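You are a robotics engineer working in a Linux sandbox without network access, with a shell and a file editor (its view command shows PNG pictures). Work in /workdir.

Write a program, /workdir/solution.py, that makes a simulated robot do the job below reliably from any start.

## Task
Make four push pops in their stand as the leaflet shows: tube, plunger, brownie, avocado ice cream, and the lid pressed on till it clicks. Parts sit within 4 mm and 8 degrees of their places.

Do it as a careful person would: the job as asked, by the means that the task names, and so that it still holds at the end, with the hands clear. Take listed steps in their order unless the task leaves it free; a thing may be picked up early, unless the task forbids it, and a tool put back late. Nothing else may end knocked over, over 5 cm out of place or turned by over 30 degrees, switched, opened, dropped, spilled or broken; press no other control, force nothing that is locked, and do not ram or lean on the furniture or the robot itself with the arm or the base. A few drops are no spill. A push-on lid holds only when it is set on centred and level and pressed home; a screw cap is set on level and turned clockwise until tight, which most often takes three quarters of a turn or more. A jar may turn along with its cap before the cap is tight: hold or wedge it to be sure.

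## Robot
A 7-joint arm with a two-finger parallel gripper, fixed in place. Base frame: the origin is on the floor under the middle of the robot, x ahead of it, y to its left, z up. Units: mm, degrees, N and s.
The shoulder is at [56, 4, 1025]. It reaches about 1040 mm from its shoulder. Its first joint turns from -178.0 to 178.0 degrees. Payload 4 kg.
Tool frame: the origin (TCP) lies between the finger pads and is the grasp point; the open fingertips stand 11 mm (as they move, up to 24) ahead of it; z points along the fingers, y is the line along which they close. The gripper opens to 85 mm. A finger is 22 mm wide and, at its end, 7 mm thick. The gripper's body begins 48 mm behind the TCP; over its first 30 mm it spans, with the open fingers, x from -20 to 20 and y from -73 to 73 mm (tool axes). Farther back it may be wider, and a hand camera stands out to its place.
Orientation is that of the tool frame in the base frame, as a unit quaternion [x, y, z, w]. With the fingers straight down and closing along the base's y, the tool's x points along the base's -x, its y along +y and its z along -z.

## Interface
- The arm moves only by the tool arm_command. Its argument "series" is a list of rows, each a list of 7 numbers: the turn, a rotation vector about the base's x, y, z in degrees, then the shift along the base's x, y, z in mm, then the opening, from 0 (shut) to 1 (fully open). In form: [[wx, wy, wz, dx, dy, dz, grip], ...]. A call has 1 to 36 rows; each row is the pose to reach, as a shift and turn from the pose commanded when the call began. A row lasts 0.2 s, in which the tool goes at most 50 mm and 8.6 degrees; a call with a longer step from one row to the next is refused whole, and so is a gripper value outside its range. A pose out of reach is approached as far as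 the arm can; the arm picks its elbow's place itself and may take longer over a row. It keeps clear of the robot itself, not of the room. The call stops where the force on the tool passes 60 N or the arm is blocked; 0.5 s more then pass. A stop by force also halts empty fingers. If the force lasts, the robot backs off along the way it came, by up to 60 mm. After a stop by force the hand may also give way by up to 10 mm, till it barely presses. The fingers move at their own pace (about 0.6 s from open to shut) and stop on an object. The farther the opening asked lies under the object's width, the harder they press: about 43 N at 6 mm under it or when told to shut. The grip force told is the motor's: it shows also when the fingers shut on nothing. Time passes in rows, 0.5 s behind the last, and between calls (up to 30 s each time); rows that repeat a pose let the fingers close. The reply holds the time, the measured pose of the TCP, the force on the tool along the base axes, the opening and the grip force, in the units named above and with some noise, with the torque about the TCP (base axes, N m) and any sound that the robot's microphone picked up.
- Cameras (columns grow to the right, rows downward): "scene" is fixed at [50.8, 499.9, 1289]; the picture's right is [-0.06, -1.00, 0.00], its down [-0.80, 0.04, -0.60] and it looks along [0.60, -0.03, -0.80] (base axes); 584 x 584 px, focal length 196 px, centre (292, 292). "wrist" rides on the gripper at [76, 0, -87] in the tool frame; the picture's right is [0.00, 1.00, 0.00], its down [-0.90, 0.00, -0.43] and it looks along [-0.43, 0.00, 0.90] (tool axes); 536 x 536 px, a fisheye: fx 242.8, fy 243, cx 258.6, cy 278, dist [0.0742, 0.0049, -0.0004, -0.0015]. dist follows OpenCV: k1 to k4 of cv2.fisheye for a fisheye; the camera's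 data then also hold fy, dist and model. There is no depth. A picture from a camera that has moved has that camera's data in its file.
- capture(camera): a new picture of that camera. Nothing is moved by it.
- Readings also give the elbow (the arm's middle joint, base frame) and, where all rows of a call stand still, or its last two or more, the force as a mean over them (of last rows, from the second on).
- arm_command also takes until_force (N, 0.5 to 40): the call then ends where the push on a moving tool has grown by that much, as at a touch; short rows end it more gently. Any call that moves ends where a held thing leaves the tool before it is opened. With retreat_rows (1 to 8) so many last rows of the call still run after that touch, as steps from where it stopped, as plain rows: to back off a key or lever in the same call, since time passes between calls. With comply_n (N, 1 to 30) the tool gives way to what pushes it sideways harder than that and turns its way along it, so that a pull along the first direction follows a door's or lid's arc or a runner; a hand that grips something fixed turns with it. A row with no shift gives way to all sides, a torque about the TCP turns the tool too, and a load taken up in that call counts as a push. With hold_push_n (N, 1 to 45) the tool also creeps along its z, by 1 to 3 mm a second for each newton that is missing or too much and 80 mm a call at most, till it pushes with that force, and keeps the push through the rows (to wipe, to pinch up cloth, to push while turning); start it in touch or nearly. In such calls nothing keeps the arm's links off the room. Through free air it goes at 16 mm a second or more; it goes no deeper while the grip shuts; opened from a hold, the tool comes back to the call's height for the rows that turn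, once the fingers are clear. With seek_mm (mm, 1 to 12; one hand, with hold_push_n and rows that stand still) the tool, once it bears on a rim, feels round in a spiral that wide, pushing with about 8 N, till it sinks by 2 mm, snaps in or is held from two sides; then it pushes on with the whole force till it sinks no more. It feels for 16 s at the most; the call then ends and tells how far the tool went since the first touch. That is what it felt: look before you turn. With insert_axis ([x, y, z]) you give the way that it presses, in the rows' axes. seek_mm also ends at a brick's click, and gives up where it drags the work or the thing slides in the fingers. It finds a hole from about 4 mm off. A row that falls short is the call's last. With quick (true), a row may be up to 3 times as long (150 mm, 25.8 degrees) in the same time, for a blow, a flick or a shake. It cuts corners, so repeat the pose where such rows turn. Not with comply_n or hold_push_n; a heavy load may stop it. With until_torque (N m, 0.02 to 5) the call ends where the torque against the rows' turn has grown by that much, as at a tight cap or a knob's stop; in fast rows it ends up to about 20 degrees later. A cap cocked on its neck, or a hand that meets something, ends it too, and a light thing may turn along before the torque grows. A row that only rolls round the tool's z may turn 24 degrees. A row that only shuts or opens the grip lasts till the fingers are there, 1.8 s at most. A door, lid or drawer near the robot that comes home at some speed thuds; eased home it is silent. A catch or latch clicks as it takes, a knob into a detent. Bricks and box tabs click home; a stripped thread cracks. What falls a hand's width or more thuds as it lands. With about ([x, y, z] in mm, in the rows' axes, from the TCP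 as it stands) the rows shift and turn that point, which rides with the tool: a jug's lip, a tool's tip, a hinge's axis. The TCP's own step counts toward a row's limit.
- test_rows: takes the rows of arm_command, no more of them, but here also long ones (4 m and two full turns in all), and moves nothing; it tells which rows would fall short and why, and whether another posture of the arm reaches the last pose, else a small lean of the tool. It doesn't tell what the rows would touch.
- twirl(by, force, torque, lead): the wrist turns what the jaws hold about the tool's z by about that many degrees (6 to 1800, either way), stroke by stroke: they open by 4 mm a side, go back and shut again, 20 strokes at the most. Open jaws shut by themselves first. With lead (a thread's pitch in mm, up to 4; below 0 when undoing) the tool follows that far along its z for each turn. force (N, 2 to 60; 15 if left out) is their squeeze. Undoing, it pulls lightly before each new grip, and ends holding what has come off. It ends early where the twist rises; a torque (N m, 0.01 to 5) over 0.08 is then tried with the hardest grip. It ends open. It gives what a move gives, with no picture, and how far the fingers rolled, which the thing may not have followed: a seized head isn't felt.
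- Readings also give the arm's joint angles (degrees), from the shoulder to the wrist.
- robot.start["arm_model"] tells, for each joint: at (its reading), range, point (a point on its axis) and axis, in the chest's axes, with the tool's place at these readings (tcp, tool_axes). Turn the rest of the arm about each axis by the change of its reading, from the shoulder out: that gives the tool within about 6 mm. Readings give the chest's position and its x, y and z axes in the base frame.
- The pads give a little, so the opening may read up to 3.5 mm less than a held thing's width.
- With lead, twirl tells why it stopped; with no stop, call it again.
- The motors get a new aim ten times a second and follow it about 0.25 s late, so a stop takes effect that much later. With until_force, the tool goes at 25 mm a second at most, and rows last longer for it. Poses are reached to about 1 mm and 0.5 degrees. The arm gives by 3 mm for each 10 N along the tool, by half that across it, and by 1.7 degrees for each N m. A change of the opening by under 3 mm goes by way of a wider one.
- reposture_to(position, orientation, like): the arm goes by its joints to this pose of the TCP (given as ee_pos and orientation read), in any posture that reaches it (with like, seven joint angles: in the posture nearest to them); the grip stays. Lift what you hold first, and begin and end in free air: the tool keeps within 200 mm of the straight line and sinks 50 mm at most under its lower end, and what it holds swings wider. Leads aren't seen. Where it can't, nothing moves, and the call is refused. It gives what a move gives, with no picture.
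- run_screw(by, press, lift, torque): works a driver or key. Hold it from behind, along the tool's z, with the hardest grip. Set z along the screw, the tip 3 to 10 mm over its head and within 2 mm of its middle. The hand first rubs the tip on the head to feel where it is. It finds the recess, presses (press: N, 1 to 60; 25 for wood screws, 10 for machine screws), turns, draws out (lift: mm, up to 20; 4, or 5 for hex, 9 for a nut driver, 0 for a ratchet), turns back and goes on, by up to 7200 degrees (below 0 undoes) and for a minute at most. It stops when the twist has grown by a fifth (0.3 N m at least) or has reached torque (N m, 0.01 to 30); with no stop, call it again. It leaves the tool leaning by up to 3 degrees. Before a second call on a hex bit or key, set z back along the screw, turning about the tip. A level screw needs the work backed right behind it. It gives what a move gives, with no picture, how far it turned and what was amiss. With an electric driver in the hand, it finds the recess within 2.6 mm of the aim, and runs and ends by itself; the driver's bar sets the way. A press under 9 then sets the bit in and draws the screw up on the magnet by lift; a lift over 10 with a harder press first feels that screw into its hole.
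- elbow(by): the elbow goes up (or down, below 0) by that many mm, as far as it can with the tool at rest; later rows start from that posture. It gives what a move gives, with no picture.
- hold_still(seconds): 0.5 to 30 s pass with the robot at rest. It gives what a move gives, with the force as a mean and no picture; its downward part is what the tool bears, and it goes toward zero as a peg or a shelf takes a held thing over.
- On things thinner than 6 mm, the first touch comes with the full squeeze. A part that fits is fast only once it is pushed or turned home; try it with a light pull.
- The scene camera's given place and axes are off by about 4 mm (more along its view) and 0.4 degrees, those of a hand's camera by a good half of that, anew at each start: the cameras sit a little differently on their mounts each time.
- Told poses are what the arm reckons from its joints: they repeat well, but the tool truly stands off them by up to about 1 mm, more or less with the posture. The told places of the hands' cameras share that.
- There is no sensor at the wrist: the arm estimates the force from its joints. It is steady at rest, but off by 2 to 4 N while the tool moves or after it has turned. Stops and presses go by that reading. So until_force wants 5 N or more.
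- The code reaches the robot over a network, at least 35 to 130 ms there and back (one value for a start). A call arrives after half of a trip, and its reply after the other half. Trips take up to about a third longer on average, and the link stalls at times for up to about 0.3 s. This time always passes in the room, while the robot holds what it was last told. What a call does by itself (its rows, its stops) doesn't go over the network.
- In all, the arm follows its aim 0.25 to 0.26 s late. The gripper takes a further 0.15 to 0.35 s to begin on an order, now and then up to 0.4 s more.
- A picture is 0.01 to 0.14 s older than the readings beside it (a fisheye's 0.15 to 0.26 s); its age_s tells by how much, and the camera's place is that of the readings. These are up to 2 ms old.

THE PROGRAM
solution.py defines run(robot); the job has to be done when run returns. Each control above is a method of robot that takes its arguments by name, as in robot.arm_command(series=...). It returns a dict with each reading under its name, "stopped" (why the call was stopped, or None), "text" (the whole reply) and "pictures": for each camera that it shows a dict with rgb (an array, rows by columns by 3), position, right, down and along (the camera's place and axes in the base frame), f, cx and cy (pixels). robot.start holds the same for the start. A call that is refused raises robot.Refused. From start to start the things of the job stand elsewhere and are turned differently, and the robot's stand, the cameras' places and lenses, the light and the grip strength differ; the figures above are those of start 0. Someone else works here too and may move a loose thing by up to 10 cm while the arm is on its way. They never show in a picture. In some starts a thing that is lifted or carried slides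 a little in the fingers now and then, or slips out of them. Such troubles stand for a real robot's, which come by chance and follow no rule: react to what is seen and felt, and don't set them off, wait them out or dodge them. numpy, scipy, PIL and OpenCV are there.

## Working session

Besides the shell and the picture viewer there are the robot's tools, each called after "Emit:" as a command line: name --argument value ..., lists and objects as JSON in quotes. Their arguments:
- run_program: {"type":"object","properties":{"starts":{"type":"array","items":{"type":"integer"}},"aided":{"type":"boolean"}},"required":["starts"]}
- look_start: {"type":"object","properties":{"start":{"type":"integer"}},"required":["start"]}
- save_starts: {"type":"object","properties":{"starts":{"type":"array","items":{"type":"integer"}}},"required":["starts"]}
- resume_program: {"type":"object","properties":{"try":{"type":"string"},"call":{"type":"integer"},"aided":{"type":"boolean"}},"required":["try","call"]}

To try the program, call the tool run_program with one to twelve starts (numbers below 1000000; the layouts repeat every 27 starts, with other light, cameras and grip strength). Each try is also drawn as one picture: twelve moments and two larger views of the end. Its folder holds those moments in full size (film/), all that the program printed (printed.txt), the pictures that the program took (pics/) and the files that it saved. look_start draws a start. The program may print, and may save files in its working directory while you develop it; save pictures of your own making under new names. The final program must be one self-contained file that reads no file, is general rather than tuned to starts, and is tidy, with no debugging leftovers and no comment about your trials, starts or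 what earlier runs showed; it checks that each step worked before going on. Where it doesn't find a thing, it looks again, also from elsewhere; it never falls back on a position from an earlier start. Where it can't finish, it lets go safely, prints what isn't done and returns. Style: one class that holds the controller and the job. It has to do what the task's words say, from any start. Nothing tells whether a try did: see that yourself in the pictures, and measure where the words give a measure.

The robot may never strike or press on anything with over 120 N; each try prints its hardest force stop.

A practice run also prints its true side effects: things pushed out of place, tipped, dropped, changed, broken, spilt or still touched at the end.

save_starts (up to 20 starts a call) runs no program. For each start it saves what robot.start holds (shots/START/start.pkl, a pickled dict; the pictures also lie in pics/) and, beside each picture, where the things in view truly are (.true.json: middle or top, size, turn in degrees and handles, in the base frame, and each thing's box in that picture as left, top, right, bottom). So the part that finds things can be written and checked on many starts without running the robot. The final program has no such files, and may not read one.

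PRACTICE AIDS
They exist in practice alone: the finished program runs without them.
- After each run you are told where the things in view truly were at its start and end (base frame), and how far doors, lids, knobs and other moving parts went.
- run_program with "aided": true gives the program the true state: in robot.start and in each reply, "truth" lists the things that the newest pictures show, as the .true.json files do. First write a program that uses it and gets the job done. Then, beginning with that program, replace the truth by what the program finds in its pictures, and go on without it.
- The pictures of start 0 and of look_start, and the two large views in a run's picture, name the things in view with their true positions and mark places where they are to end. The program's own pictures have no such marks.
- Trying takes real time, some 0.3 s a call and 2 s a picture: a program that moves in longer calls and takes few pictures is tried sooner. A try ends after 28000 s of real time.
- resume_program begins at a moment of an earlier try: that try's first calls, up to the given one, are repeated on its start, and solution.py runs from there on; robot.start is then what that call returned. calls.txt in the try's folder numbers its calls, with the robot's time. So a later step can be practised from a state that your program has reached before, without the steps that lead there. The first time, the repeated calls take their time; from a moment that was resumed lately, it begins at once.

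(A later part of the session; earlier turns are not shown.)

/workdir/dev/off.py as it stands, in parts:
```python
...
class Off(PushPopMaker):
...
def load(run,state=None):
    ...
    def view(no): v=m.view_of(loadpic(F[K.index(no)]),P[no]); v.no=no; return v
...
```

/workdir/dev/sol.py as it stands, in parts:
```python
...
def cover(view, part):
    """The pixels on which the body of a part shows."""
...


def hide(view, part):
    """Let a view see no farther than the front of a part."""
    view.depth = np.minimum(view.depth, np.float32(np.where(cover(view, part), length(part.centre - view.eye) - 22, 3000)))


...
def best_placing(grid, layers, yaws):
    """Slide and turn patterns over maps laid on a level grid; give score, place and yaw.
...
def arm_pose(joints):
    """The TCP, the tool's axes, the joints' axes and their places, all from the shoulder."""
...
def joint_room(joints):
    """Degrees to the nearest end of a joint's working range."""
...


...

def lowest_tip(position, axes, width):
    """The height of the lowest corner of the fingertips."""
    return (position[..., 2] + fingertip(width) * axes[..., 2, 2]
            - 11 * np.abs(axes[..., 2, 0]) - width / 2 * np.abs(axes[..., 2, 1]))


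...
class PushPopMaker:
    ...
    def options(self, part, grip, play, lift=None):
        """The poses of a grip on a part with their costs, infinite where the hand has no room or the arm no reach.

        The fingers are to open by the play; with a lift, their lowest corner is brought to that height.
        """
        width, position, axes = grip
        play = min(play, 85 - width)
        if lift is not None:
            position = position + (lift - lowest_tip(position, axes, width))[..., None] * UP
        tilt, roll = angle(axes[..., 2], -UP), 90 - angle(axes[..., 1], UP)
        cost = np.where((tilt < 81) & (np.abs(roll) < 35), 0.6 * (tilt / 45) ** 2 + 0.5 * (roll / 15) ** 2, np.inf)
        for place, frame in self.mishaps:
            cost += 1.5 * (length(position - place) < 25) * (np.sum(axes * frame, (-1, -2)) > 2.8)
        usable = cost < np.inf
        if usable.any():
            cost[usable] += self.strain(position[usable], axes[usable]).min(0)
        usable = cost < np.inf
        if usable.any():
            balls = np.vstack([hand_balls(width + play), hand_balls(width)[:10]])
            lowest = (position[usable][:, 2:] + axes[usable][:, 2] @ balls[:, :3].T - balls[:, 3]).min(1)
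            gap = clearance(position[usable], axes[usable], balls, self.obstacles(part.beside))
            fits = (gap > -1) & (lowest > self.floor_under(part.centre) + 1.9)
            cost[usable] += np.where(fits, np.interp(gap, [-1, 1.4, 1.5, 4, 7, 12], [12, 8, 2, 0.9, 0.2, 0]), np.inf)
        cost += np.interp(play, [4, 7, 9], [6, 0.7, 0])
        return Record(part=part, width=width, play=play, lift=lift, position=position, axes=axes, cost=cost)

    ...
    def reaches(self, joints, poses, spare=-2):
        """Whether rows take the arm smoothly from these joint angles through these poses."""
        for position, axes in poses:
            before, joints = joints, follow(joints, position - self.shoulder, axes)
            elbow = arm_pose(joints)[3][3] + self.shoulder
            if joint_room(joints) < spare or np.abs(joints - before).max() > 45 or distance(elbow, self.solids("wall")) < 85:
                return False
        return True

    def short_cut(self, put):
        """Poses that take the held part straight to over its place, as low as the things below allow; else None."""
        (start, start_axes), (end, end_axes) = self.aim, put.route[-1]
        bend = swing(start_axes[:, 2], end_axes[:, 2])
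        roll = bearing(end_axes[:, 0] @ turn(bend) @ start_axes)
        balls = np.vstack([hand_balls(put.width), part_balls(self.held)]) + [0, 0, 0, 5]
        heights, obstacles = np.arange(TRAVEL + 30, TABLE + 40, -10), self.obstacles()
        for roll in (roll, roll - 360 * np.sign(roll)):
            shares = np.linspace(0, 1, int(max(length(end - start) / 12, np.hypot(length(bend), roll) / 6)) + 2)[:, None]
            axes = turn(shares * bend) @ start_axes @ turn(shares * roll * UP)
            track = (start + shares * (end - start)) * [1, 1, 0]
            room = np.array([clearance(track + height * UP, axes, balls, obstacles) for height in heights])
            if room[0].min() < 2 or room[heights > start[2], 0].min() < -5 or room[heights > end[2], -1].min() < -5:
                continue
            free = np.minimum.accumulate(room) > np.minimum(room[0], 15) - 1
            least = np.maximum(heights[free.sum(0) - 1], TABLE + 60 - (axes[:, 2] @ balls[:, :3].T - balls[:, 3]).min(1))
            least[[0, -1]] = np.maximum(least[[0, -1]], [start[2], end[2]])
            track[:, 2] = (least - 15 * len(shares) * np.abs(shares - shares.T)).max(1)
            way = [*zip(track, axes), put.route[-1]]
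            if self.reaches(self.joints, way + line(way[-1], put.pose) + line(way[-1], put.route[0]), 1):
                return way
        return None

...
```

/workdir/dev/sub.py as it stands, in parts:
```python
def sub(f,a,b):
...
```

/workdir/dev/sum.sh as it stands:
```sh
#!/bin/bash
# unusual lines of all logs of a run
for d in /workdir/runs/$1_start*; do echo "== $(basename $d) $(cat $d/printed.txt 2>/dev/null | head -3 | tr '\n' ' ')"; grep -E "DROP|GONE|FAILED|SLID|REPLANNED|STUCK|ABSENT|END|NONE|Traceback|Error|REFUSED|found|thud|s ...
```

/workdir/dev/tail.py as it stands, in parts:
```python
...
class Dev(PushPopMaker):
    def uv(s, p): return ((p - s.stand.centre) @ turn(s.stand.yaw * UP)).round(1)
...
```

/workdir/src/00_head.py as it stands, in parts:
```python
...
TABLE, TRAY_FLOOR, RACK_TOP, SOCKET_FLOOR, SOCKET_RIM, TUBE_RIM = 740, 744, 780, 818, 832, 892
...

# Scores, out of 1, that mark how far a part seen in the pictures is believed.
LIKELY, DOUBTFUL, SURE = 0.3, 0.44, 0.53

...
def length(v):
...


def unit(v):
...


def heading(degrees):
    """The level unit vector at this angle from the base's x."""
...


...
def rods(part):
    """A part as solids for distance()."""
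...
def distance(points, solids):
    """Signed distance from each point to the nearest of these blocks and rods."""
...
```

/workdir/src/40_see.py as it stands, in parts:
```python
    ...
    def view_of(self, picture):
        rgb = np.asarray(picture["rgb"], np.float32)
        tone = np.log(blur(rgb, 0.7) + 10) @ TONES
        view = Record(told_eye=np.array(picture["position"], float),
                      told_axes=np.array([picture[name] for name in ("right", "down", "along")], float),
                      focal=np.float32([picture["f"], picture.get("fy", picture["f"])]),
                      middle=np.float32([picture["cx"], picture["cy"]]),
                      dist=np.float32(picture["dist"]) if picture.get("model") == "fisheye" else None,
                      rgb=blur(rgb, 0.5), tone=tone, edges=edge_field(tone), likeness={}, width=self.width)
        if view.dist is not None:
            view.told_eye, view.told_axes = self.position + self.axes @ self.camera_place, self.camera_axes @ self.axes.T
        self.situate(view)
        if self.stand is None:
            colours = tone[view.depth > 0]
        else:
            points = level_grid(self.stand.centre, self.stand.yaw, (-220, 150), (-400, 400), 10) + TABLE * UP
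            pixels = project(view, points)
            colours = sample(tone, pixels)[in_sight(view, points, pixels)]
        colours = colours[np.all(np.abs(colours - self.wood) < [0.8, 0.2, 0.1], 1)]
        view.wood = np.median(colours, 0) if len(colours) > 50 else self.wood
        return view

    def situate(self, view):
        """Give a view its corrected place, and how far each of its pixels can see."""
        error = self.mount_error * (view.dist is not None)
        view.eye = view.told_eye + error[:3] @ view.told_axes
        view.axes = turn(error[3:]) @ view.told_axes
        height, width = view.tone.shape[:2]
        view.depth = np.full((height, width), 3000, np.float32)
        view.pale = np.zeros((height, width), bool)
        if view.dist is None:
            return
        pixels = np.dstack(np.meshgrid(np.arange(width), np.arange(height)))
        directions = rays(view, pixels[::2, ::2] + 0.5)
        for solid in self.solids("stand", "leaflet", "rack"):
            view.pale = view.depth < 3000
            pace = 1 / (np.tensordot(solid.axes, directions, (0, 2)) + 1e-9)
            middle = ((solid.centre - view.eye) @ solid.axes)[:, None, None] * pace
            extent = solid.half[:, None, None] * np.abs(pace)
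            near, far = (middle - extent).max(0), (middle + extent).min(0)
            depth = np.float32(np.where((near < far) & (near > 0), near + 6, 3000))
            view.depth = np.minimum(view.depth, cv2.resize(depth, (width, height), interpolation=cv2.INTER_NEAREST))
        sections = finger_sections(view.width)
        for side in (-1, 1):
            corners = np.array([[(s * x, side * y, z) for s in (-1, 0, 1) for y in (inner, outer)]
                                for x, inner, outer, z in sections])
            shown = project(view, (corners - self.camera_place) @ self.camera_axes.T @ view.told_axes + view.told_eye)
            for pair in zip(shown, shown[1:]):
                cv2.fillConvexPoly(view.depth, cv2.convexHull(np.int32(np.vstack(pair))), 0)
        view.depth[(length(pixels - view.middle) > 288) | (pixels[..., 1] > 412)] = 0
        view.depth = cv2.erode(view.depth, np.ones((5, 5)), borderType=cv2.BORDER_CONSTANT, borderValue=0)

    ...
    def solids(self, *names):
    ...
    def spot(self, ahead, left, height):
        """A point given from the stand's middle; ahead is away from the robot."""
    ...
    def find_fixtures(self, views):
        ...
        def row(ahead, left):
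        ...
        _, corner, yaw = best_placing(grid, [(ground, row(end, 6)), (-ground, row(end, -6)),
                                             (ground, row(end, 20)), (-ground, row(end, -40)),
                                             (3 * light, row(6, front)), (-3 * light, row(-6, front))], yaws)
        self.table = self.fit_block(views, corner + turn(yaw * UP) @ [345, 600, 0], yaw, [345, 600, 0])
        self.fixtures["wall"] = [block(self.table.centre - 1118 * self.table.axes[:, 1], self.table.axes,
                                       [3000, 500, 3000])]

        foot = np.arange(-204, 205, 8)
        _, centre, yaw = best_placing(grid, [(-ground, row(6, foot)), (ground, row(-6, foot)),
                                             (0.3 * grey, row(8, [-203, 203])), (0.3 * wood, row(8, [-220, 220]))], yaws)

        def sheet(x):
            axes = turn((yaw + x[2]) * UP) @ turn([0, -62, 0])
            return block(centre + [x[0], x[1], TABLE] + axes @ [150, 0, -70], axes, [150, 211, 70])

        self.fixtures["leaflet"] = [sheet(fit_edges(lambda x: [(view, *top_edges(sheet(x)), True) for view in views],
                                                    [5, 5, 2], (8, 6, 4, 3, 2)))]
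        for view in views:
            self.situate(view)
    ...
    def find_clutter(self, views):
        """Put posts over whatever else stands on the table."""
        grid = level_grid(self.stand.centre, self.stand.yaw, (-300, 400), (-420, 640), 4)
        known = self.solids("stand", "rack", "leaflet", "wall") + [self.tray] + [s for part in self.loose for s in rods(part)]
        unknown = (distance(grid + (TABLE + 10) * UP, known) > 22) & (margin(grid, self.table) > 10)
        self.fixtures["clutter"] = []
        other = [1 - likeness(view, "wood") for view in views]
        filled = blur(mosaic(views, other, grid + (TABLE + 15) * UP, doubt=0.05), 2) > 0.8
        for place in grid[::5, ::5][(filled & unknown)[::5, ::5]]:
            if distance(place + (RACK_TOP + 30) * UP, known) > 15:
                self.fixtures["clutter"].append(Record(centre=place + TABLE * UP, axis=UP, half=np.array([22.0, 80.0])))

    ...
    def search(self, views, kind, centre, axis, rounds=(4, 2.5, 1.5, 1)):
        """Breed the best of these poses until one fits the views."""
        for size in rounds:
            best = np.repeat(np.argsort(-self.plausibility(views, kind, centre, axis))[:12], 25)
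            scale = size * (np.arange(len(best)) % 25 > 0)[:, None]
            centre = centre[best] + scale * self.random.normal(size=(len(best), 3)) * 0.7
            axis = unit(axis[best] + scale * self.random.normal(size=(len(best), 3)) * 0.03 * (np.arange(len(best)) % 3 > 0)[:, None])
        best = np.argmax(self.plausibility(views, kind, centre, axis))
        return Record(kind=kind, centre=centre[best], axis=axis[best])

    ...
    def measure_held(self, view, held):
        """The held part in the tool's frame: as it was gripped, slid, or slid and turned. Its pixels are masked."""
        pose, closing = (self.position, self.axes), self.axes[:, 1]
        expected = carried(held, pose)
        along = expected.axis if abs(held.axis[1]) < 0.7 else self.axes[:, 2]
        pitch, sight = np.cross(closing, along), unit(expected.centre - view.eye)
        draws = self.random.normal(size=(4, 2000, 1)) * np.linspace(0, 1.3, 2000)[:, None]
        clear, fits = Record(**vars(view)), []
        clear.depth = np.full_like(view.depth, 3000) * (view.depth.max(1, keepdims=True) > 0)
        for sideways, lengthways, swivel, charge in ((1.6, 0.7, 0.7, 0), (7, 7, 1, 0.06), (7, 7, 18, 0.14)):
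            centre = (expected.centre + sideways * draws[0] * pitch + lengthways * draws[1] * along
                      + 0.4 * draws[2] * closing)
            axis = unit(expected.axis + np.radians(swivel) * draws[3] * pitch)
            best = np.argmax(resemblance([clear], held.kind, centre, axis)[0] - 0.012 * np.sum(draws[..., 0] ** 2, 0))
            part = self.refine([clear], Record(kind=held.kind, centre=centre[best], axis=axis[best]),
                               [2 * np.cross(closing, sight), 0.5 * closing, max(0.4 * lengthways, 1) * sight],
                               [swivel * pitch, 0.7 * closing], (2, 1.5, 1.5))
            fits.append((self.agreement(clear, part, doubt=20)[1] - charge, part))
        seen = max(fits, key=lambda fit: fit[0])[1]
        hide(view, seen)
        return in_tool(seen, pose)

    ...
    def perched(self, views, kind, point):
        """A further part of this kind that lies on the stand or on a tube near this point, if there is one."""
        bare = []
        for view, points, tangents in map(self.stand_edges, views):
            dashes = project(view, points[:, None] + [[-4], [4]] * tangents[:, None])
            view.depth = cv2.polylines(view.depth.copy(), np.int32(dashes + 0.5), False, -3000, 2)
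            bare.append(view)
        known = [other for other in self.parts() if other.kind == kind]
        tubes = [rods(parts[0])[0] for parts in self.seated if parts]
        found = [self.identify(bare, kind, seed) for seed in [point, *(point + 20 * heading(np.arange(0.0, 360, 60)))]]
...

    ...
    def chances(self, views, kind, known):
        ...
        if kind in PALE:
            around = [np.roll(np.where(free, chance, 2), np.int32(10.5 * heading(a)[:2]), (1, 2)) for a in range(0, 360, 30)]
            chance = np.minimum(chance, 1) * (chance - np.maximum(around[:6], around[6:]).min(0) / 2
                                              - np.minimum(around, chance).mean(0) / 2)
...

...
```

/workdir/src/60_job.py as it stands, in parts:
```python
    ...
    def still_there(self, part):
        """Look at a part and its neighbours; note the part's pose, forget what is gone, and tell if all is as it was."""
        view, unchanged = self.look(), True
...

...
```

```bash
cd /workdir/dev && python - <<'E'
from sub import *
sub('../src/10_optics.py','''    view.depth = np.minimum(view.depth, np.float32(np.where(cover(view, part), length(part.centre - view.eye) - 22, 3000)))
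''','''    front = np.where(cover(view, part), length(part.centre - view.eye) - 22, 3000)
    view.depth = np.minimum(view.depth, np.float32(front))
''')
f='../src/40_see.py'
sub(f,'''            view.told_eye, view.told_axes = self.position + self.axes @ self.camera_place, self.camera_axes @ self.axes.T
''','''            view.told_eye = self.position + self.axes @ self.camera_place
            view.told_axes = self.camera_axes @ self.axes.T
''')
sub(f,'''        _, centre, yaw = best_placing(grid, [(-ground, row(6, foot)), (ground, row(-6, foot)),
                                             (0.3 * grey, row(8, [-203, 203])), (0.3 * wood, row(8, [-220, 220]))], yaws)
''','''        sides = [(0.3 * grey, row(8, [-203, 203])), (0.3 * wood, row(8, [-220, 220]))]
        _, centre, yaw = best_placing(grid, [(-ground, row(6, foot)), (ground, row(-6, foot))] + sides, yaws)
''')
sub(f,'''        known = self.solids("stand", "rack", "leaflet", "wall") + [self.tray] + [s for part in self.loose for s in rods(part)]
''','''        known = sum(map(rods, self.loose), self.solids("stand", "rack", "leaflet", "wall") + [self.tray])
''')
sub(f,'''            axis = unit(axis[best] + scale * self.random.normal(size=(len(best), 3)) * 0.03 * (np.arange(len(best)) % 3 > 0)[:, None])
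''','''            scale[::3] = 0
            axis = unit(axis[best] + scale * self.random.normal(size=(len(best), 3)) * 0.03)
''')
sub(f,'''            around = [np.roll(np.where(free, chance, 2), np.int32(10.5 * heading(a)[:2]), (1, 2)) for a in range(0, 360, 30)]
''','''            around = [np.roll(np.where(free, chance, 2), np.int32(10.5 * heading(degrees)[:2]), (1, 2))
                      for degrees in range(0, 360, 30)]
''')
f='../src/50_move.py'
sub(f,'''            elbow = arm_pose(joints)[3][3] + self.shoulder
            if joint_room(joints) < spare or np.abs(joints - before).max() > 45 or distance(elbow, self.solids("wall")) < 85:
''','''            elbow_room = distance(arm_pose(joints)[3][3] + self.shoulder, self.solids("wall"))
            if joint_room(joints) < spare or np.abs(joints - before).max() > 45 or elbow_room < 85:
''')
sub(f,'''            shares = np.linspace(0, 1, int(max(length(end - start) / 12, np.hypot(length(bend), roll) / 6)) + 2)[:, None]
''','''            steps = int(max(length(end - start) / 12, np.hypot(length(bend), roll) / 6))
            shares = np.linspace(0, 1, steps + 2)[:, None]
''')
sub(f,'''            least = np.maximum(heights[free.sum(0) - 1], TABLE + 60 - (axes[:, 2] @ balls[:, :3].T - balls[:, 3]).min(1))
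''','''            least = np.maximum(heights[free.sum(0) - 1], TABLE + 60 + draught(axes, balls))
''')
sub(f,'''            lowest = (position[usable][:, 2:] + axes[usable][:, 2] @ balls[:, :3].T - balls[:, 3]).min(1)
''','''            lowest = position[usable][:, 2] - draught(axes[usable], balls)
''')
sub('../src/20_arm.py','''def lowest_tip(''','''def draught(axes, balls):
    """How far below the TCP the balls that ride with the tool reach, for a stack of its axes."""
    return (balls[:, 3] - axes[:, 2] @ balls[:, :3].T).max(1)


def lowest_tip(''')
sub('../src/60_job.py','''"""Look at a part and its neighbours; note the part's pose, forget what is gone, and tell if all is as it was."""''','''"""Look at a part and its neighbours: note its pose, forget what is gone, and tell if all is as it was."""''')
E
cd ..; sed -i 's/\b3000, np.float32/FAR, np.float32/; s/view.depth < 3000/view.depth < FAR/; s/near + 6, 3000/near + 6, FAR/; s/view.depth, 3000)/view.depth, FAR)/; s/False, -3000, 2/False, -FAR, 2/; s/- 22, 3000)/- 22, FAR)/' src/*.py; python - <<'E'
import sys; sys.path.insert(0,'dev')
from sub import *
sub('src/00_head.py','''
# Scores, out of 1''','''# How far a pixel sees when nothing known is in its way.
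FAR = 3000

# Scores, out of 1''')
E
grep -n 3000 src/*.py; ./build.sh dev/tail.py; python -m pyflakes dev/sol.py 2>&1 | head; awk 'length>120' src/*.py; cd dev; export OMP_NUM_THREADS=1; cat t37.py | head -20; time python t37.py 021_start33 021_start50 2>&1 | tail
```

```text
src/00_head.py:60:FAR = 3000
src/40_see.py:164:                                       [3000, 500, 3000])]
python3.13: No module named pyflakes
# first stock of earlier runs against the truth
from off import *
NM={'tube':'tube','plunger':'plunger','brownie':'brownie','ice cream':'avocado','lid':'lid'}
for run in sys.argv[1:]:
    d='/workdir/runs/'+run; st=int(sorted(glob.glob(d+'/state*.pkl'))[0][-8:-4])
    m,view,nos=load(run,st); V=[view(n) for n in nos if n<=st]; old=m.loose; m.loose=[]; F=[]; idf=m.identify
    def spy(V,k,s): p=idf(V,k,s); F.append(p); return p
    m.identify=spy; m.take_stock(V)
    new=[(p.kind,round(p.score,2)) for p in m.loose if min(length(p.centre-q.centre) for q in old if q.kind==p.kind)>2]
    print(run,'min',[round(float(min(p.score for p in m.loose if p.kind==k)),2) for k in SEATS],'n',len(m.loose),len(F),'false',round(max([0]+[p.score for p in F if apart(p,m.loose)]),2),new)
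021_start33 min [0.61, 0.55, 0.75, 0.71, 0.74] n 20 21 false 0.26 []
021_start50 min [0.67, 0.57, 0.74, 0.7, 0.72] n 20 21 false 0.2 []
real	0m26.031s
user	0m25.893s
sys	0m1.161s
```

```bash
cd /workdir/dev; export OMP_NUM_THREADS=1; python - <<'E'
from off import *
m,view,nos=load('020_start30'); c=m.spot(0,114,855); last=None
for n in nos:
    ts=[t for t in m.T[n] or [] if 'tube' in t['name'] and np.linalg.norm(t['centre']-c)<60]
    if ts and n>400:
        s=(m.uv(np.array(ts[0]['centre'])).tolist(),ts[0]['tilt'])
        if last is None or abs(s[1]-last[1])>3: print(n,s); last=s
E
grep -nE "DROP|FAILED|STUCK|left the" ../runs/020_start30/log.txt | tail -12 | cut -c1-140
```

```text
403 ([0.0, 114.0, 855.0], 0)
855 ([11.0, 103.0, 854.0], 62)
873 ([10.0, 104.0, 853.0], 67)
984 ([9.0, 105.0, 853.0], 71)
1034 ([7.0, 105.0, 854.0], 66)
339:  bring #1075 FAILED w 29.2
382:  DROP #1211 brownie at [ -0. 114. 971.] tilt 0 -> [-439. -157.   21.]/90
383:  bring #1211 FAILED w 29.2
420:  DROP #1315 ice cream at [-111. -221.  824.] tilt 0 -> [-110. -224.  759.]/0
421:  bring #1315 FAILED w 29.6
428:  DROP #1350 ice cream at [-13.   9. 934.] tilt 0 -> [-110.  -43.  755.]/180
429:  bring #1350 FAILED w 30.0
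451:  DROP #1422 lid at [  5. 162. 928.] tilt 0 -> 
452:  bring #1422 FAILED w 44.8
473:  lower #1473 FAILED [ 1.1 -1.6  7.8] [0.4, 1.3, 0.7]
480:  DROP #1514 lid at [-18.  37. 928.] tilt 0 -> 
481:  bring #1514 FAILED w 45.2
```

```bash
cd /workdir; awk '/PLAN #7[5-9][0-9]/{p=1} /#87[0-9]/{exit} p' runs/020_start30/log.txt | grep -v "shift\|sit #\|centre " | tail -16 | cut -c1-190
```

```text
(no output)
```

```bash
cd /workdir; grep -B22 "#865" runs/020_start30/log.txt | grep -v "shift\|sit #\|centre " | tail -14 | cut -c1-190
```

```text
  seat #815 brownie 1 ABSENT t[  1.5   0.1 855. ]/0 b[  0.5   0.1 844. ]/0 p[  1.5   0.1 797. ]/0
  seat #827 brownie 2 ABSENT t[ -0.6   0.1 855. ]/0 p[  0.4  -0.9 797. ]/0 b[  0.4  -0.9 844. ]/0
  seat #839 brownie 3 STUCK [ -0.6   0.  891.9] tilt 65 sc 0.70 p[  0.3   1.1 797. ]/0 t[  0.3   1.1 855. ]/0 b[ -0.7   1.1 892. ]/66
PLAN #839 brownie [ -0.6 114.  891.9] -> 3 cost 0.7 lean 20.0 w 41+9 tilt 45 0s
  grip #851 w 41.2 [0.  0.  0.2]
  pick #852 True corr [0.6 0.6 0.2] w 41.2
  carry #853 low 13 top 0 dj 1.0 j3 -8.3 0.1s
  held #855  [-0.4  0.5 -0.1] lean 0.0 [0.84, 0.81, 0.93] z 966.3 p[  8.4 -12.6 847. ]/63 t[ 15.4 -20.6 854. ]/62 b[ -0.6   0.4 966. ]/5
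  carry #856 low 3 top 0 dj 0.0 j3 -8.2 0.1s
  held #858  [-0. -0.  0.] lean 0.1 [0.83, 0.79, 0.93] z 966.7 p[  4.8  -2.6 847. ]/63 t[ 11.8 -10.6 854. ]/62 b[ -0.2   0.4 966. ]/5
  bring #858 REPLANNED w 41.2
  held #862  [-0.   0.   0.1] lean 0.1 [0.82, 0.8, 0.93] z 911.6 p[  4.2  -3.5 847. ]/63 t[ 11.2 -11.5 854. ]/62 b[  0.2  -0.5 911. ]/5
  #865 arm_command ['stopped in row 2: the held thing left the tool; the commanded pose is now the measured one'] z 918.5 F [0.8, -0.3, 0.1] w 27.6
```

Emit:
run_program --starts '[38,39,40,41,42,43,44,45,46,52]' --aided true

```text
start 38: the program ran to its end; ended at 1194 s after 849 calls; force stops 0; side effects: none; picture: runs/024_start38/film.png
truly, at the start (base frame, mm): push pop stand middle [414.0, 343.0, 786.0], turned -45.0 degrees; push pop tube middle [110.0, 356.0, 777.0], turned 1.0 degrees; plunger middle [348.0, 109.0, 752.0], turned -25.0 degrees; brownie round middle [425.0, 15.0, 751.0], turned 100.0 degrees; avocado ice cream round middle [491.0, -77.0, 755.0], turned 104.0 degrees; push pop tube middle [191.0, 446.0, 777.0], turned 89.0 degrees; plunger middle [289.0, 180.0, 752.0], turned -103.0 degrees; brownie round middle [528.0, 112.0, 755.0], turned -45.0 degrees; avocado ice cream round middle [536.0, 35.0, 759.0], turned -145.0 degrees; push pop tube middle [282.0, 524.0, 777.0], turned -54.0 degrees; plunger middle [462.0, 164.0, 753.0], turned -148.0 degrees; brownie round middle [716.0, 298.0, 751.0], turned -4.0 degrees; avocado ice cream round middle [611.0, 106.0, 759.0], turned -22.0 degrees; push pop tube middle [348.0, 708.0, 777.0], turned 40.0 degrees; plunger middle [363.0, 228.0, 753.0], turned -143.0 degrees; brownie round middle [577.0, 324.0, 751.0], turned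 -116.0 degrees
truly, at the end (base frame, mm): push pop stand middle [414.0, 343.0, 786.0], turned -45.0 degrees; push pop tube middle [441.0, 317.0, 855.0], turned 7.0 degrees; brownie round middle [387.0, 370.0, 844.0], turned 105.0 degrees; avocado ice cream round middle [332.0, 423.0, 870.0], turned 112.0 degrees; push pop tube middle [387.0, 370.0, 855.0], turned 89.0 degrees; plunger middle [386.0, 369.0, 797.0], turned -85.0 degrees; brownie round middle [442.0, 316.0, 844.0], turned -53.0 degrees; avocado ice cream round middle [387.0, 370.0, 870.0], turned -148.0 degrees; push pop tube middle [333.0, 424.0, 855.0], turned -56.0 degrees; brownie round middle [333.0, 425.0, 844.0], turned -9.0 degrees; avocado ice cream round middle [494.0, 263.0, 870.0], turned -31.0 degrees; push pop tube middle [494.0, 263.0, 855.0], turned 11.0 degrees; push pop lid middle [494.0, 263.0, 890.0], turned -50.0 degrees; push pop lid middle [441.0, 317.0, 890.0], turned -45.0 degrees; push pop lid middle [387.0, 370.0, 890.0], turned -45.0 degrees; push pop lid middle [333.0, 424.0, 890.0], turned -13.0 degrees

start 39: the program ran to its end; ended at 1282 s after 926 calls; force stops 0; side effects: none; picture: runs/024_start39/film.png
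truly, at the start (base frame, mm): push pop stand middle [381.0, 373.0, 786.0], turned 136.0 degrees; push pop tube middle [99.0, 432.0, 777.0], turned -62.0 degrees; plunger middle [196.0, 376.0, 752.0], turned 149.0 degrees; brownie round middle [441.0, 95.0, 755.0], turned -45.0 degrees; avocado ice cream round middle [554.0, 3.0, 755.0], turned -49.0 degrees; push pop tube middle [158.0, 480.0, 777.0], turned -45.0 degrees; plunger middle [327.0, 128.0, 753.0], turned -68.0 degrees; brownie round middle [520.0, 169.0, 755.0], turned -93.0 degrees; avocado ice cream round middle [607.0, 147.0, 759.0], turned -29.0 degrees; push pop tube middle [429.0, 457.0, 777.0], turned -44.0 degrees; plunger middle [165.0, 275.0, 752.0], turned 40.0 degrees; brownie round middle [735.0, 335.0, 751.0], turned -23.0 degrees; avocado ice cream round middle [387.0, 52.0, 755.0], turned -79.0 degrees; push pop tube middle [263.0, 587.0, 777.0], turned -151.0 degrees; plunger middle [259.0, 195.0, 752.0], turned 88.0 degrees; brownie round middle [706.0, 271.0, 751.0], turned 137.0 degrees
truly, at the end (base frame, mm): push pop stand middle [381.0, 373.0, 786.0], turned 136.0 degrees; push pop tube middle [462.0, 293.0, 855.0], turned -63.0 degrees; brownie round middle [299.0, 451.0, 844.0], turned -50.0 degrees; avocado ice cream round middle [299.0, 452.0, 870.0], turned -51.0 degrees; push pop tube middle [408.0, 347.0, 855.0], turned -46.0 degrees; plunger middle [409.0, 347.0, 797.0], turned -86.0 degrees; avocado ice cream round middle [353.0, 400.0, 870.0], turned -16.0 degrees; push pop tube middle [354.0, 400.0, 855.0], turned -44.0 degrees; plunger middle [354.0, 400.0, 797.0], turned 38.0 degrees; brownie round middle [353.0, 400.0, 844.0], turned -27.0 degrees; avocado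 ice cream round middle [462.0, 293.0, 870.0], turned -79.0 degrees; push pop tube middle [299.0, 452.0, 855.0], turned -150.0 degrees; brownie round middle [408.0, 347.0, 844.0], turned 139.0 degrees; avocado ice cream round middle [408.0, 347.0, 870.0], turned -46.0 degrees; push pop lid middle [462.0, 293.0, 890.0], turned -45.0 degrees; push pop lid middle [408.0, 347.0, 890.0], turned -46.0 degrees

start 40: the program ran to its end; ended at 1237 s after 901 calls; force stops 0; side effects: none; picture: runs/024_start40/film.png
truly, at the start (base frame, mm): push pop stand middle [402.0, 329.0, 786.0], turned -43.0 degrees; push pop tube middle [144.0, 343.0, 777.0], turned 89.0 degrees; plunger middle [227.0, 311.0, 780.0], turned -45.0 degrees; brownie round middle [617.0, 189.0, 755.0], turned -143.0 degrees; avocado ice cream round middle [441.0, -6.0, 755.0], turned 78.0 degrees; push pop tube middle [199.0, 422.0, 777.0], turned -46.0 degrees; plunger middle [434.0, 196.0, 753.0], turned -98.0 degrees; brownie round middle [244.0, 188.0, 751.0], turned 80.0 degrees; avocado ice cream round middle [609.0, 86.0, 759.0], turned 33.0 degrees; push pop tube middle [323.0, 560.0, 777.0], turned 56.0 degrees; plunger middle [316.0, 278.0, 752.0], turned 19.0 degrees; brownie round middle [756.0, 243.0, 751.0], turned -93.0 degrees; avocado ice cream round middle [536.0, 147.0, 759.0], turned 105.0 degrees; push pop tube middle [323.0, 675.0, 777.0], turned 71.0 degrees; plunger middle [368.0, 116.0, 752.0], turned -118.0 degrees; brownie round middle [513.0, 408.0, 751.0], turned 119.0 degrees
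truly, at the end (base frame, mm): push pop stand middle [402.0, 329.0, 786.0], turned -43.0 degrees; push pop tube middle [430.0, 303.0, 855.0], turned 89.0 degrees; brownie round middle [485.0, 251.0, 844.0], turned -143.0 degrees; avocado ice cream round middle [430.0, 303.0, 870.0], turned 80.0 degrees; push pop tube middle [318.0, 407.0, 855.0], turned -53.0 degrees; brownie round middle [372.0, 356.0, 844.0], turned 85.0 degrees; avocado ice cream round middle [485.0, 253.0, 870.0], turned 34.0 degrees; push pop tube middle [373.0, 355.0, 855.0], turned 56.0 degrees; brownie round middle [318.0, 407.0, 844.0], turned -97.0 degrees; avocado ice cream round middle [373.0, 356.0, 870.0], turned 99.0 degrees; push pop tube middle [485.0, 252.0, 855.0], turned 41.0 degrees; plunger middle [374.0, 356.0, 797.0], turned -105.0 degrees; brownie round middle [430.0, 303.0, 844.0], turned 130.0 degrees; avocado ice cream round middle [318.0, 406.0, 870.0], turned -40.0 degrees; push pop lid middle [485.0, 252.0, 890.0], turned -38.0 degrees; push pop lid middle [318.0, 407.0, 890.0], turned -32.0 degrees

start 41: the program ran to its end; ended at 1274 s after 891 calls; force stops 0; side effects: none; picture: runs/024_start41/film.png
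truly, at the start (base frame, mm): push pop stand middle [503.0, -95.0, 786.0], turned 99.0 degrees; push pop tube middle [378.0, 128.0, 777.0], turned -79.0 degrees; plunger middle [382.0, 46.0, 759.0], turned -94.0 degrees; brownie round middle [379.0, -344.0, 755.0], turned -90.0 degrees; avocado ice cream round middle [379.0, -420.0, 759.0], turned -90.0 degrees; push pop tube middle [453.0, 127.0, 777.0], turned -94.0 degrees; plunger middle [306.0, 23.0, 753.0], turned 160.0 degrees; brownie round middle [312.0, -203.0, 751.0], turned 107.0 degrees; avocado ice cream round middle [532.0, -491.0, 755.0], turned -88.0 degrees; push pop tube middle [557.0, 140.0, 777.0], turned -81.0 degrees; plunger middle [380.0, -136.0, 780.0], turned -90.0 degrees; brownie round middle [309.0, -311.0, 751.0], turned 81.0 degrees; avocado ice cream round middle [706.0, -461.0, 755.0], turned -139.0 degrees; push pop tube middle [641.0, 37.0, 777.0], turned -80.0 degrees; plunger middle [318.0, -132.0, 753.0], turned 173.0 degrees; brownie round middle [449.0, -407.0, 755.0], turned 49.0 degrees
truly, at the end (base frame, mm): push pop stand middle [503.0, -95.0, 786.0], turned 99.0 degrees; brownie round middle [486.0, 17.0, 844.0], turned -99.0 degrees; push pop tube middle [485.0, 18.0, 855.0], turned -95.0 degrees; brownie round middle [499.0, -57.0, 844.0], turned 111.0 degrees; push pop tube middle [510.0, -132.0, 855.0], turned -73.0 degrees; avocado ice cream round middle [485.0, 18.0, 870.0], turned -136.0 degrees; push pop tube middle [498.0, -57.0, 855.0], turned -42.0 degrees; plunger middle [498.0, -57.0, 797.0], turned -171.0 degrees; avocado ice cream round middle [498.0, -57.0, 870.0], turned -77.0 degrees; push pop lid middle [522.0, -207.0, 890.0], turned -90.0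 degrees; push pop lid middle [485.0, 18.0, 890.0], turned -95.0 degrees; push pop lid middle [498.0, -57.0, 890.0], turned -83.0 degrees; push pop lid middle [510.0, -132.0, 890.0], turned 55.0 degrees; plunger rack middle [380.0, -100.0, 760.0], turned -90.0 degrees; chilled steel tray middle [490.0, -382.0, 744.0], turned -90.0 degrees; push pop leaflet middle [801.0, -111.0, 873.0], turned -90.0 degrees

start 42: the program ran to its end; ended at 1311 s after 891 calls; force stops 0; side effects: none; picture: runs/024_start42/film.png
truly, at the start (base frame, mm): push pop stand middle [269.0, 475.0, 786.0], turned -43.0 degrees; push pop tube middle [-16.0, 508.0, 777.0], turned -120.0 degrees; plunger middle [262.0, 360.0, 752.0], turned 12.0 degrees; brownie round middle [228.0, 216.0, 751.0], turned -126.0 degrees; avocado ice cream round middle [613.0, 515.0, 755.0], turned 35.0 degrees; push pop tube middle [50.0, 545.0, 777.0], turned -48.0 degrees; plunger middle [131.0, 320.0, 753.0], turned -133.0 degrees; brownie round middle [537.0, 203.0, 751.0], turned 27.0 degrees; avocado ice cream round middle [180.0, 262.0, 755.0], turned 137.0 degrees; push pop tube middle [124.0, 641.0, 777.0], turned -52.0 degrees; plunger middle [165.0, 412.0, 776.0], turned 92.0 degrees; brownie round middle [397.0, 270.0, 755.0], turned 28.0 degrees; avocado ice cream round middle [381.0, 161.0, 759.0], turned -69.0 degrees; push pop tube middle [324.0, 562.0, 777.0], turned 154.0 degrees; plunger middle [54.0, 365.0, 749.0], turned 133.0 degrees; brownie round middle [642.0, 401.0, 751.0], turned -40.0 degrees
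truly, at the end (base frame, mm): push pop stand middle [269.0, 475.0, 786.0], turned -43.0 degrees; push pop tube middle [351.0, 397.0, 855.0], turned -121.0 degrees; plunger middle [297.0, 449.0, 797.0], turned 31.0 degrees; brownie round middle [242.0, 501.0, 844.0], turned -137.0 degrees; avocado ice cream round middle [185.0, 552.0, 870.0], turned 46.0 degrees; push pop tube middle [297.0, 449.0, 855.0], turned -48.0 degrees; brownie round middle [185.0, 552.0, 844.0], turned 32.0 degrees; avocado ice cream round middle [243.0, 502.0, 870.0], turned 140.0 degrees; push pop tube middle [186.0, 553.0, 855.0], turned -54.0 degrees; plunger middle [242.0, 501.0, 797.0], turned 97.0 degrees; push pop tube middle [242.0, 501.0, 855.0], turned 155.0 degrees; brownie round middle [297.0, 450.0, 844.0], turned -34.0 degrees; push pop lid middle [242.0, 501.0, 890.0], turned -46.0 degrees; push pop lid middle [186.0, 553.0, 890.0], turned -57.0 degrees; push pop lid middle [297.0, 449.0, 890.0], turned -16.0 degrees; push pop lid middle [351.0, 397.0, 890.0], turned -178.0 degrees

start 43: the program ran to its end; ended at 1224 s after 858 calls; force stops 0; side effects: none; picture: runs/024_start43/film.png
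truly, at the start (base frame, mm): push pop stand middle [414.0, 414.0, 786.0], turned -45.0 degrees; push pop tube middle [123.0, 460.0, 777.0], turned -87.0 degrees; plunger middle [231.0, 421.0, 753.0], turned 90.0 degrees; brownie round middle [417.0, 276.0, 751.0], turned -131.0 degrees; avocado ice cream round middle [540.0, 63.0, 759.0], turned -46.0 degrees; push pop tube middle [199.0, 499.0, 777.0], turned -155.0 degrees; plunger middle [585.0, 383.0, 752.0], turned -100.0 degrees; brownie round middle [610.0, 144.0, 755.0], turned 111.0 degrees; avocado ice cream round middle [494.0, 115.0, 759.0], turned 98.0 degrees; push pop tube middle [264.0, 567.0, 777.0], turned 115.0 degrees; plunger middle [319.0, 238.0, 770.0], turned 23.0 degrees; brownie round middle [789.0, 264.0, 751.0], turned 52.0 degrees; avocado ice cream round middle [640.0, 236.0, 759.0], turned -96.0 degrees; push pop tube middle [331.0, 626.0, 777.0], turned -41.0 degrees; plunger middle [356.0, 167.0, 753.0], turned 52.0 degrees; brownie round middle [500.0, 477.0, 751.0], turned -5.0 degrees
truly, at the end (base frame, mm): push pop stand middle [414.0, 414.0, 786.0], turned -45.0 degrees; push pop tube middle [494.0, 333.0, 855.0], turned -87.0 degrees; plunger middle [388.0, 442.0, 797.0], turned -82.0 degrees; brownie round middle [387.0, 441.0, 844.0], turned -109.0 degrees; avocado ice cream round middle [388.0, 441.0, 870.0], turned -51.0 degrees; push pop tube middle [440.0, 387.0, 855.0], turned -170.0 degrees; push pop tube middle [332.0, 494.0, 855.0], turned 112.0 degrees; plunger middle [440.0, 387.0, 797.0], turned 27.0 degrees; brownie round middle [332.0, 495.0, 844.0], turned 41.0 degrees; push pop tube middle [387.0, 441.0, 855.0], turned -41.0 degrees; brownie round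 middle [441.0, 387.0, 844.0], turned -10.0 degrees; avocado ice cream round middle [331.0, 494.0, 870.0], turned 176.0 degrees; push pop lid middle [440.0, 387.0, 890.0], turned -45.0 degrees; push pop lid middle [387.0, 441.0, 890.0], turned -45.0 degrees; push pop lid middle [332.0, 494.0, 890.0], turned -45.0 degrees; push pop lid middle [494.0, 333.0, 890.0], turned -149.0 degrees

start 44: the program ran to its end; ended at 1188 s after 811 calls; force stops 0; side effects: none; picture: runs/024_start44/film.png
truly, at the start (base frame, mm): push pop stand middle [449.0, -378.0, 786.0], turned -135.0 degrees; push pop tube middle [367.0, -146.0, 777.0], turned -138.0 degrees; plunger middle [589.0, 63.0, 753.0], turned 135.0 degrees; brownie round middle [150.0, -475.0, 755.0], turned 159.0 degrees; avocado ice cream round middle [112.0, -589.0, 755.0], turned -112.0 degrees; push pop tube middle [536.0, -168.0, 777.0], turned -128.0 degrees; plunger middle [395.0, -288.0, 752.0], turned 138.0 degrees; brownie round middle [304.0, -393.0, 751.0], turned 142.0 degrees; avocado ice cream round middle [55.0, -541.0, 755.0], turned 51.0 degrees; push pop tube middle [654.0, -278.0, 777.0], turned 78.0 degrees; plunger middle [173.0, -329.0, 751.0], turned 69.0 degrees; brownie round middle [422.0, -543.0, 751.0], turned -119.0 degrees; avocado ice cream round middle [217.0, -599.0, 759.0], turned -135.0 degrees; push pop tube middle [702.0, -220.0, 777.0], turned -44.0 degrees; plunger middle [470.0, -488.0, 752.0], turned 37.0 degrees; brownie round middle [301.0, -547.0, 755.0], turned 14.0 degrees
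truly, at the end (base frame, mm): push pop stand middle [449.0, -378.0, 786.0], turned -135.0 degrees; push pop tube middle [423.0, -405.0, 855.0], turned -138.0 degrees; brownie round middle [476.0, -351.0, 844.0], turned 166.0 degrees; avocado ice cream round middle [475.0, -350.0, 870.0], turned -112.0 degrees; push pop tube middle [476.0, -351.0, 855.0], turned -128.0 degrees; plunger middle [476.0, -351.0, 797.0], turned 164.0 degrees; brownie round middle [422.0, -405.0, 844.0], turned 156.0 degrees; avocado ice cream round middle [530.0, -298.0, 870.0], turned 47.0 degrees; push pop tube middle [530.0, -297.0, 855.0], turned 78.0 degrees; push pop tube middle [369.0, -459.0, 855.0], turned -43.0 degrees; plunger middle [423.0, -406.0, 797.0], turned 175.0 degrees; brownie round middle [531.0, -298.0, 844.0], turned 7.0 degrees; push pop lid middle [423.0, -405.0, 890.0], turned -96.0 degrees; push pop lid middle [476.0, -351.0, 890.0], turned -135.0 degrees; push pop lid middle [369.0, -459.0, 890.0], turned 29.0 degrees; push pop lid middle [530.0, -297.0, 890.0], turned 67.0 degrees

start 45: the program ran to its end; ended at 1147 s after 814 calls; force stops 0; side effects: none; picture: runs/024_start45/film.png
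truly, at the start (base frame, mm): push pop stand middle [455.0, -101.0, 786.0], turned -91.0 degrees; push pop tube middle [253.0, 91.0, 777.0], turned 4.0 degrees; plunger middle [210.0, -114.0, 752.0], turned -173.0 degrees; brownie round middle [217.0, -484.0, 751.0], turned -126.0 degrees; avocado ice cream round middle [358.0, -257.0, 755.0], turned 88.0 degrees; push pop tube middle [329.0, 87.0, 777.0], turned -105.0 degrees; plunger middle [328.0, 2.0, 752.0], turned -92.0 degrees; brownie round middle [211.0, -310.0, 751.0], turned -116.0 degrees; push pop tube middle [430.0, 116.0, 777.0], turned -110.0 degrees; plunger middle [356.0, -109.0, 753.0], turned -176.0 degrees; brownie round middle [289.0, -350.0, 755.0], turned 88.0 degrees; avocado ice cream round middle [477.0, -366.0, 759.0], turned -90.0 degrees; push pop tube middle [520.0, 137.0, 777.0], turned -70.0 degrees; plunger middle [242.0, -195.0, 770.0], turned -161.0 degrees; brownie round middle [594.0, -426.0, 751.0], turned 82.0 degrees; avocado ice cream round middle [210.0, -401.0, 755.0], turned 64.0 degrees
truly, at the end (base frame, mm): push pop stand middle [455.0, -101.0, 786.0], turned -91.0 degrees; push pop tube middle [453.0, -215.0, 855.0], turned 27.0 degrees; brownie round middle [458.0, 13.0, 844.0], turned -117.0 degrees; avocado ice cream round middle [455.0, -62.0, 870.0], turned 98.0 degrees; push pop tube middle [455.0, -139.0, 855.0], turned -69.0 degrees; avocado ice cream round middle [459.0, 13.0, 870.0], turned -161.0 degrees; push pop tube middle [459.0, 13.0, 855.0], turned -109.0 degrees; plunger middle [456.0, -63.0, 797.0], turned -116.0 degrees; brownie round middle [457.0, -62.0, 844.0], turned 101.0 degrees; push pop tube middle [456.0, -62.0, 855.0], turned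 -70.0 degrees; push pop lid middle [453.0, -215.0, 890.0], turned -122.0 degrees; push pop lid middle [456.0, -62.0, 890.0], turned -82.0 degrees; push pop lid middle [459.0, 13.0, 890.0], turned -93.0 degrees; push pop lid middle [455.0, -139.0, 890.0], turned -33.0 degrees; plunger rack middle [276.0, -100.0, 760.0], turned -88.0 degrees; chilled steel tray middle [390.0, -382.0, 744.0], turned -90.0 degrees

start 46: the program ran to its end; ended at 1376 s after 924 calls; force stops 0; side effects: none; picture: runs/024_start46/film.png
truly, at the start (base frame, mm): push pop stand middle [635.0, -100.0, 786.0], turned -90.0 degrees; push pop tube middle [451.0, 105.0, 777.0], turned 99.0 degrees; plunger middle [412.0, -5.0, 752.0], turned -170.0 degrees; brownie round middle [410.0, -412.0, 751.0], turned 57.0 degrees; avocado ice cream round middle [551.0, -491.0, 755.0], turned -176.0 degrees; push pop tube middle [533.0, 138.0, 777.0], turned -103.0 degrees; plunger middle [555.0, -87.0, 753.0], turned -155.0 degrees; brownie round middle [769.0, -356.0, 751.0], turned -36.0 degrees; avocado ice cream round middle [546.0, -243.0, 755.0], turned -117.0 degrees; push pop tube middle [640.0, 134.0, 777.0], turned -55.0 degrees; plunger middle [444.0, -73.0, 770.0], turned -101.0 degrees; brownie round middle [483.0, -357.0, 755.0], turned 168.0 degrees; avocado ice cream round middle [451.0, -497.0, 755.0], turned 164.0 degrees; push pop tube middle [729.0, 212.0, 777.0], turned 80.0 degrees; plunger middle [721.0, -81.0, 752.0], turned 75.0 degrees; brownie round middle [842.0, -404.0, 751.0], turned 36.0 degrees
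truly, at the end (base frame, mm): push pop stand middle [635.0, -100.0, 786.0], turned -90.0 degrees; push pop tube middle [635.0, -138.0, 855.0], turned 100.0 degrees; avocado ice cream round middle [634.0, -60.0, 870.0], turned -167.0 degrees; push pop tube middle [635.0, -61.0, 855.0], turned -102.0 degrees; brownie round middle [635.0, -62.0, 844.0], turned -14.0 degrees; push pop tube middle [634.0, 14.0, 855.0], turned -56.0 degrees; plunger middle [635.0, -62.0, 797.0], turned -119.0 degrees; avocado ice cream round middle [633.0, 14.0, 870.0], turned 171.0 degrees; push pop tube middle [635.0, -213.0, 855.0], turned 79.0 degrees; brownie round middle [635.0, 15.0, 844.0], turned 29.0 degrees; push pop lid middle [635.0, -138.0, 890.0], turned -93.0 degrees; push pop lid middle [635.0, -61.0, 890.0], turned -90.0 degrees; push pop lid middle [634.0, 14.0, 890.0], turned -90.0 degrees; push pop lid middle [635.0, -213.0, 890.0], turned -15.0 degrees; plunger rack middle [480.0, -100.0, 760.0], turned -90.0 degrees; chilled steel tray middle [590.0, -382.0, 744.0], turned -90.0 degrees

start 52: the program ran to its end; ended at 3427 s after 2215 calls; force stops 0; side effects: none; picture: runs/024_start52/film.png
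truly, at the start (base frame, mm): push pop stand middle [467.0, 152.0, 786.0], turned -91.0 degrees; push pop tube middle [302.0, 371.0, 777.0], turned 160.0 degrees; plunger middle [293.0, 17.0, 753.0], turned -122.0 degrees; brownie round middle [257.0, -78.0, 751.0], turned -139.0 degrees; avocado ice cream round middle [317.0, -161.0, 759.0], turned -176.0 degrees; push pop tube middle [399.0, 367.0, 777.0], turned -102.0 degrees; plunger middle [363.0, 203.0, 780.0], turned -88.0 degrees; brownie round middle [306.0, -245.0, 751.0], turned 105.0 degrees; avocado ice cream round middle [549.0, -81.0, 759.0], turned 9.0 degrees; push pop tube middle [577.0, 307.0, 777.0], turned -80.0 degrees; plunger middle [574.0, 142.0, 753.0], turned 80.0 degrees; brownie round middle [586.0, 19.0, 751.0], turned 126.0 degrees; avocado ice cream round middle [735.0, -143.0, 755.0], turned 124.0 degrees; push pop tube middle [588.0, 379.0, 777.0], turned -97.0 degrees; plunger middle [240.0, 184.0, 747.0], turned 122.0 degrees; brownie round middle [465.0, -163.0, 755.0], turned -17.0 degrees
truly, at the end (base frame, mm): push pop stand middle [467.0, 152.0, 786.0], turned -91.0 degrees; push pop tube middle [466.0, 38.0, 855.0], turned 160.0 degrees; plunger middle [293.0, 17.0, 753.0], turned -122.0 degrees; brownie round middle [257.0, -78.0, 751.0], turned -139.0 degrees; avocado ice cream round middle [317.0, -161.0, 759.0], turned -176.0 degrees; push pop tube middle [468.0, 190.0, 855.0], turned -102.0 degrees; brownie round middle [306.0, -245.0, 751.0], turned 105.0 degrees; avocado ice cream round middle [549.0, -81.0, 759.0], turned 9.0 degrees; push pop tube middle [469.0, 267.0, 855.0], turned -83.0 degrees; plunger middle [465.0, 122.0, 858.0], turned 51.0 degrees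; brownie round middle [467.0, 191.0, 844.0], turned 119.0 degrees; push pop tube middle [467.0, 114.0, 855.0], turned -106.0 degrees; plunger middle [469.0, 267.0, 797.0], turned 99.0 degrees; brownie round middle [469.0, 267.0, 844.0], turned -19.0 degrees; avocado ice cream round middle [468.0, 267.0, 870.0], turned -171.0 degrees; push pop lid middle [316.0, 457.0, 749.0], turned -82.0 degrees
Not done: push pop 1 lacks its plunger, brownie, ice cream, lid.
Not done: push pop 2 lacks its plunger, brownie, ice cream, lid.
```

```bash
cd /workdir && sed -i 's/|-> \\\[|/|/' dev/sum.sh && dev/sum.sh 024 130 | grep -v "found\|heard: snap" | awk '/^==/{n=0} {n++; if(n<14 || /END/) print}'
```

```text
== 024_start38 
  held #392 SLID [-1.5  0.3  2.6] lean 2.7 [0.78, 0.76, 0.79] z 970.7 t[  3.3  -2.3 855. ]/0 p[  1.1  -0.2 939. ]/3
END [5, 5, 5, 5] calls 849 t 1194.4 real 1585 MB 350
== 024_start39 
  held #542 SLID [-1.1  0.3  5.7] lean 0.6 [0.75, 0.81, 0.82] z 965.8 t[  1.8  -0.  855. ]/0 p[  2.5   0.7 797. ]/0 b[  1.1   0.7 
  #743 arm_command ['stopped in row 8: the held thing left the tool; the commanded pose is now the measured one'] z 831.0 F [0.0, 
  bring #743 FAILED w 45.1
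  GONE #843 lid [-80.9 318.7 745.4] [1.0, 0.02, 0.0] z 762 
  pick #861 FAILED corr [ 1.3 -0.8 -0.1] w 85.1
END [5, 5, 5, 5] calls 926 t 1281.7 real 1694 MB 350
== 024_start40 
  #263 arm_command ['stopped in row 2: the held thing left the tool; the commanded pose is now the measured one'] z 809.9 F [-1.8,
  pick #279 FAILED corr [-0.5 -0.7 -0.1] w 85.1
END [5, 5, 5, 5] calls 901 t 1236.5 real 1642 MB 350
== 024_start41 
  #86 arm_command ['stopped in row 2: the held thing left the tool; the commanded pose is now the measured one'] z 843.8 F [-1.1, 
  pick #102 FAILED corr [-0.7  0.2  0.1] w 85.0
  pick #238 FAILED corr [ 4.3 -0.8 -0. ] w 84.6
  held #329 SLID [ 3.6 -0.1  1.1] lean 69.4 [0.73, 0.59, 0.83] z 834.4 p[ -3.3   2.3 822. ]/74
END [5, 5, 5, 5] calls 891 t 1274.1 real 1683 MB 351
== 024_start42 
END [5, 5, 5, 5] calls 891 t 1310.3 real 1705 MB 350
== 024_start43 
  pick #216 FAILED corr [-1.5 -4.4 -0. ] w 85.1
  pick #229 FAILED corr [-0.7 -0.  -0.4] w 57.3
  pick #233 FAILED corr [0.5 1.9 0. ] w 85.1
  pick #353 FAILED corr [-0.1  4.6 -0. ] w 85.1
END [5, 5, 5, 5] calls 858 t 1223.9 real 1648 MB 349
== 024_start44 
  #140 arm_command ["stopped in row 6: the force on the tool changed by as much as was asked; the commanded pose now lies on the r
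END [5, 5, 5, 5] calls 811 t 1188.0 real 1513 MB 363
== 024_start45 
END [5, 5, 5, 5] calls 814 t 1147.0 real 1522 MB 350
== 024_start46 
  GONE #514 brownie [ 206.7 -305.   751. ] [1.0, -0.03, 0.0] z 773 
  pick #568 FAILED corr [-1.1  0.4  0. ] w 85.1
  held #660 SLID [0.8 0.5 2.3] lean 0.8 [0.71, 0.58, 0.92] z 968.4 b[  0.5  -0.2 844. ]/0 a[ -0.5  -0.2 967. ]/0 t[  0.5  -0.2 855
END [5, 5, 5, 5] calls 924 t 1375.4 real 1798 MB 350
== 024_start52 Not done: push pop 1 lacks its plunger, brownie, ice cream, lid. Not done: push pop 2 lacks its plunger, brownie, ice cream, lid. 
  GONE #53 tube [108.1 155.3 777. ] [0.99, -0.04, 0.43] z 812 
  pick #71 FAILED corr [-0.  -0.8 -0. ] w 85.2
  seat #314 plunger 1 STUCK [  1.   -0.7 888.9] tilt 15 sc 0.65 p[ -6.3   4.1 858. ]/16 t[ -0.2  -0.8 855. ]/0
  seat #418 plunger 0 ABSENT t[ -0.5  -0.8 855. ]/0
  seat #430 plunger 1 STUCK [  1.1  -0.8 887.4] tilt 7 sc 0.64 p[ -5.3   5.1 858. ]/17 t[ -0.2  -0.8 855. ]/0
  pick #430 FAILED corr [ 0.2  0.2 -0.1] w 85.2
  seat #520 plunger 0 ABSENT t[ -0.5  -0.8 855. ]/0
  seat #532 plunger 1 STUCK [  1.1  -0.8 887.1] tilt 9 sc 0.65 p[ -5.3   6.1 858. ]/18 t[ -0.2  -0.8 855. ]/0
  pick #532 FAILED corr [ 0.1 -0.4  0. ] w 85.2
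  seat #612 plunger 0 ABSENT t[ -0.5  -0.8 855. ]/0
  seat #624 plunger 1 STUCK [  0.7  -0.3 886.8] tilt 7 sc 0.66 p[ -4.3   7.1 858. ]/18 t[ -0.2  -0.8 855. ]/0
  pick #624 FAILED corr [-0.6 -0.3  0.1] w 85.2
END [1, 1, 5, 5] calls 2215 t 3427.1 real 4180 MB 364
```

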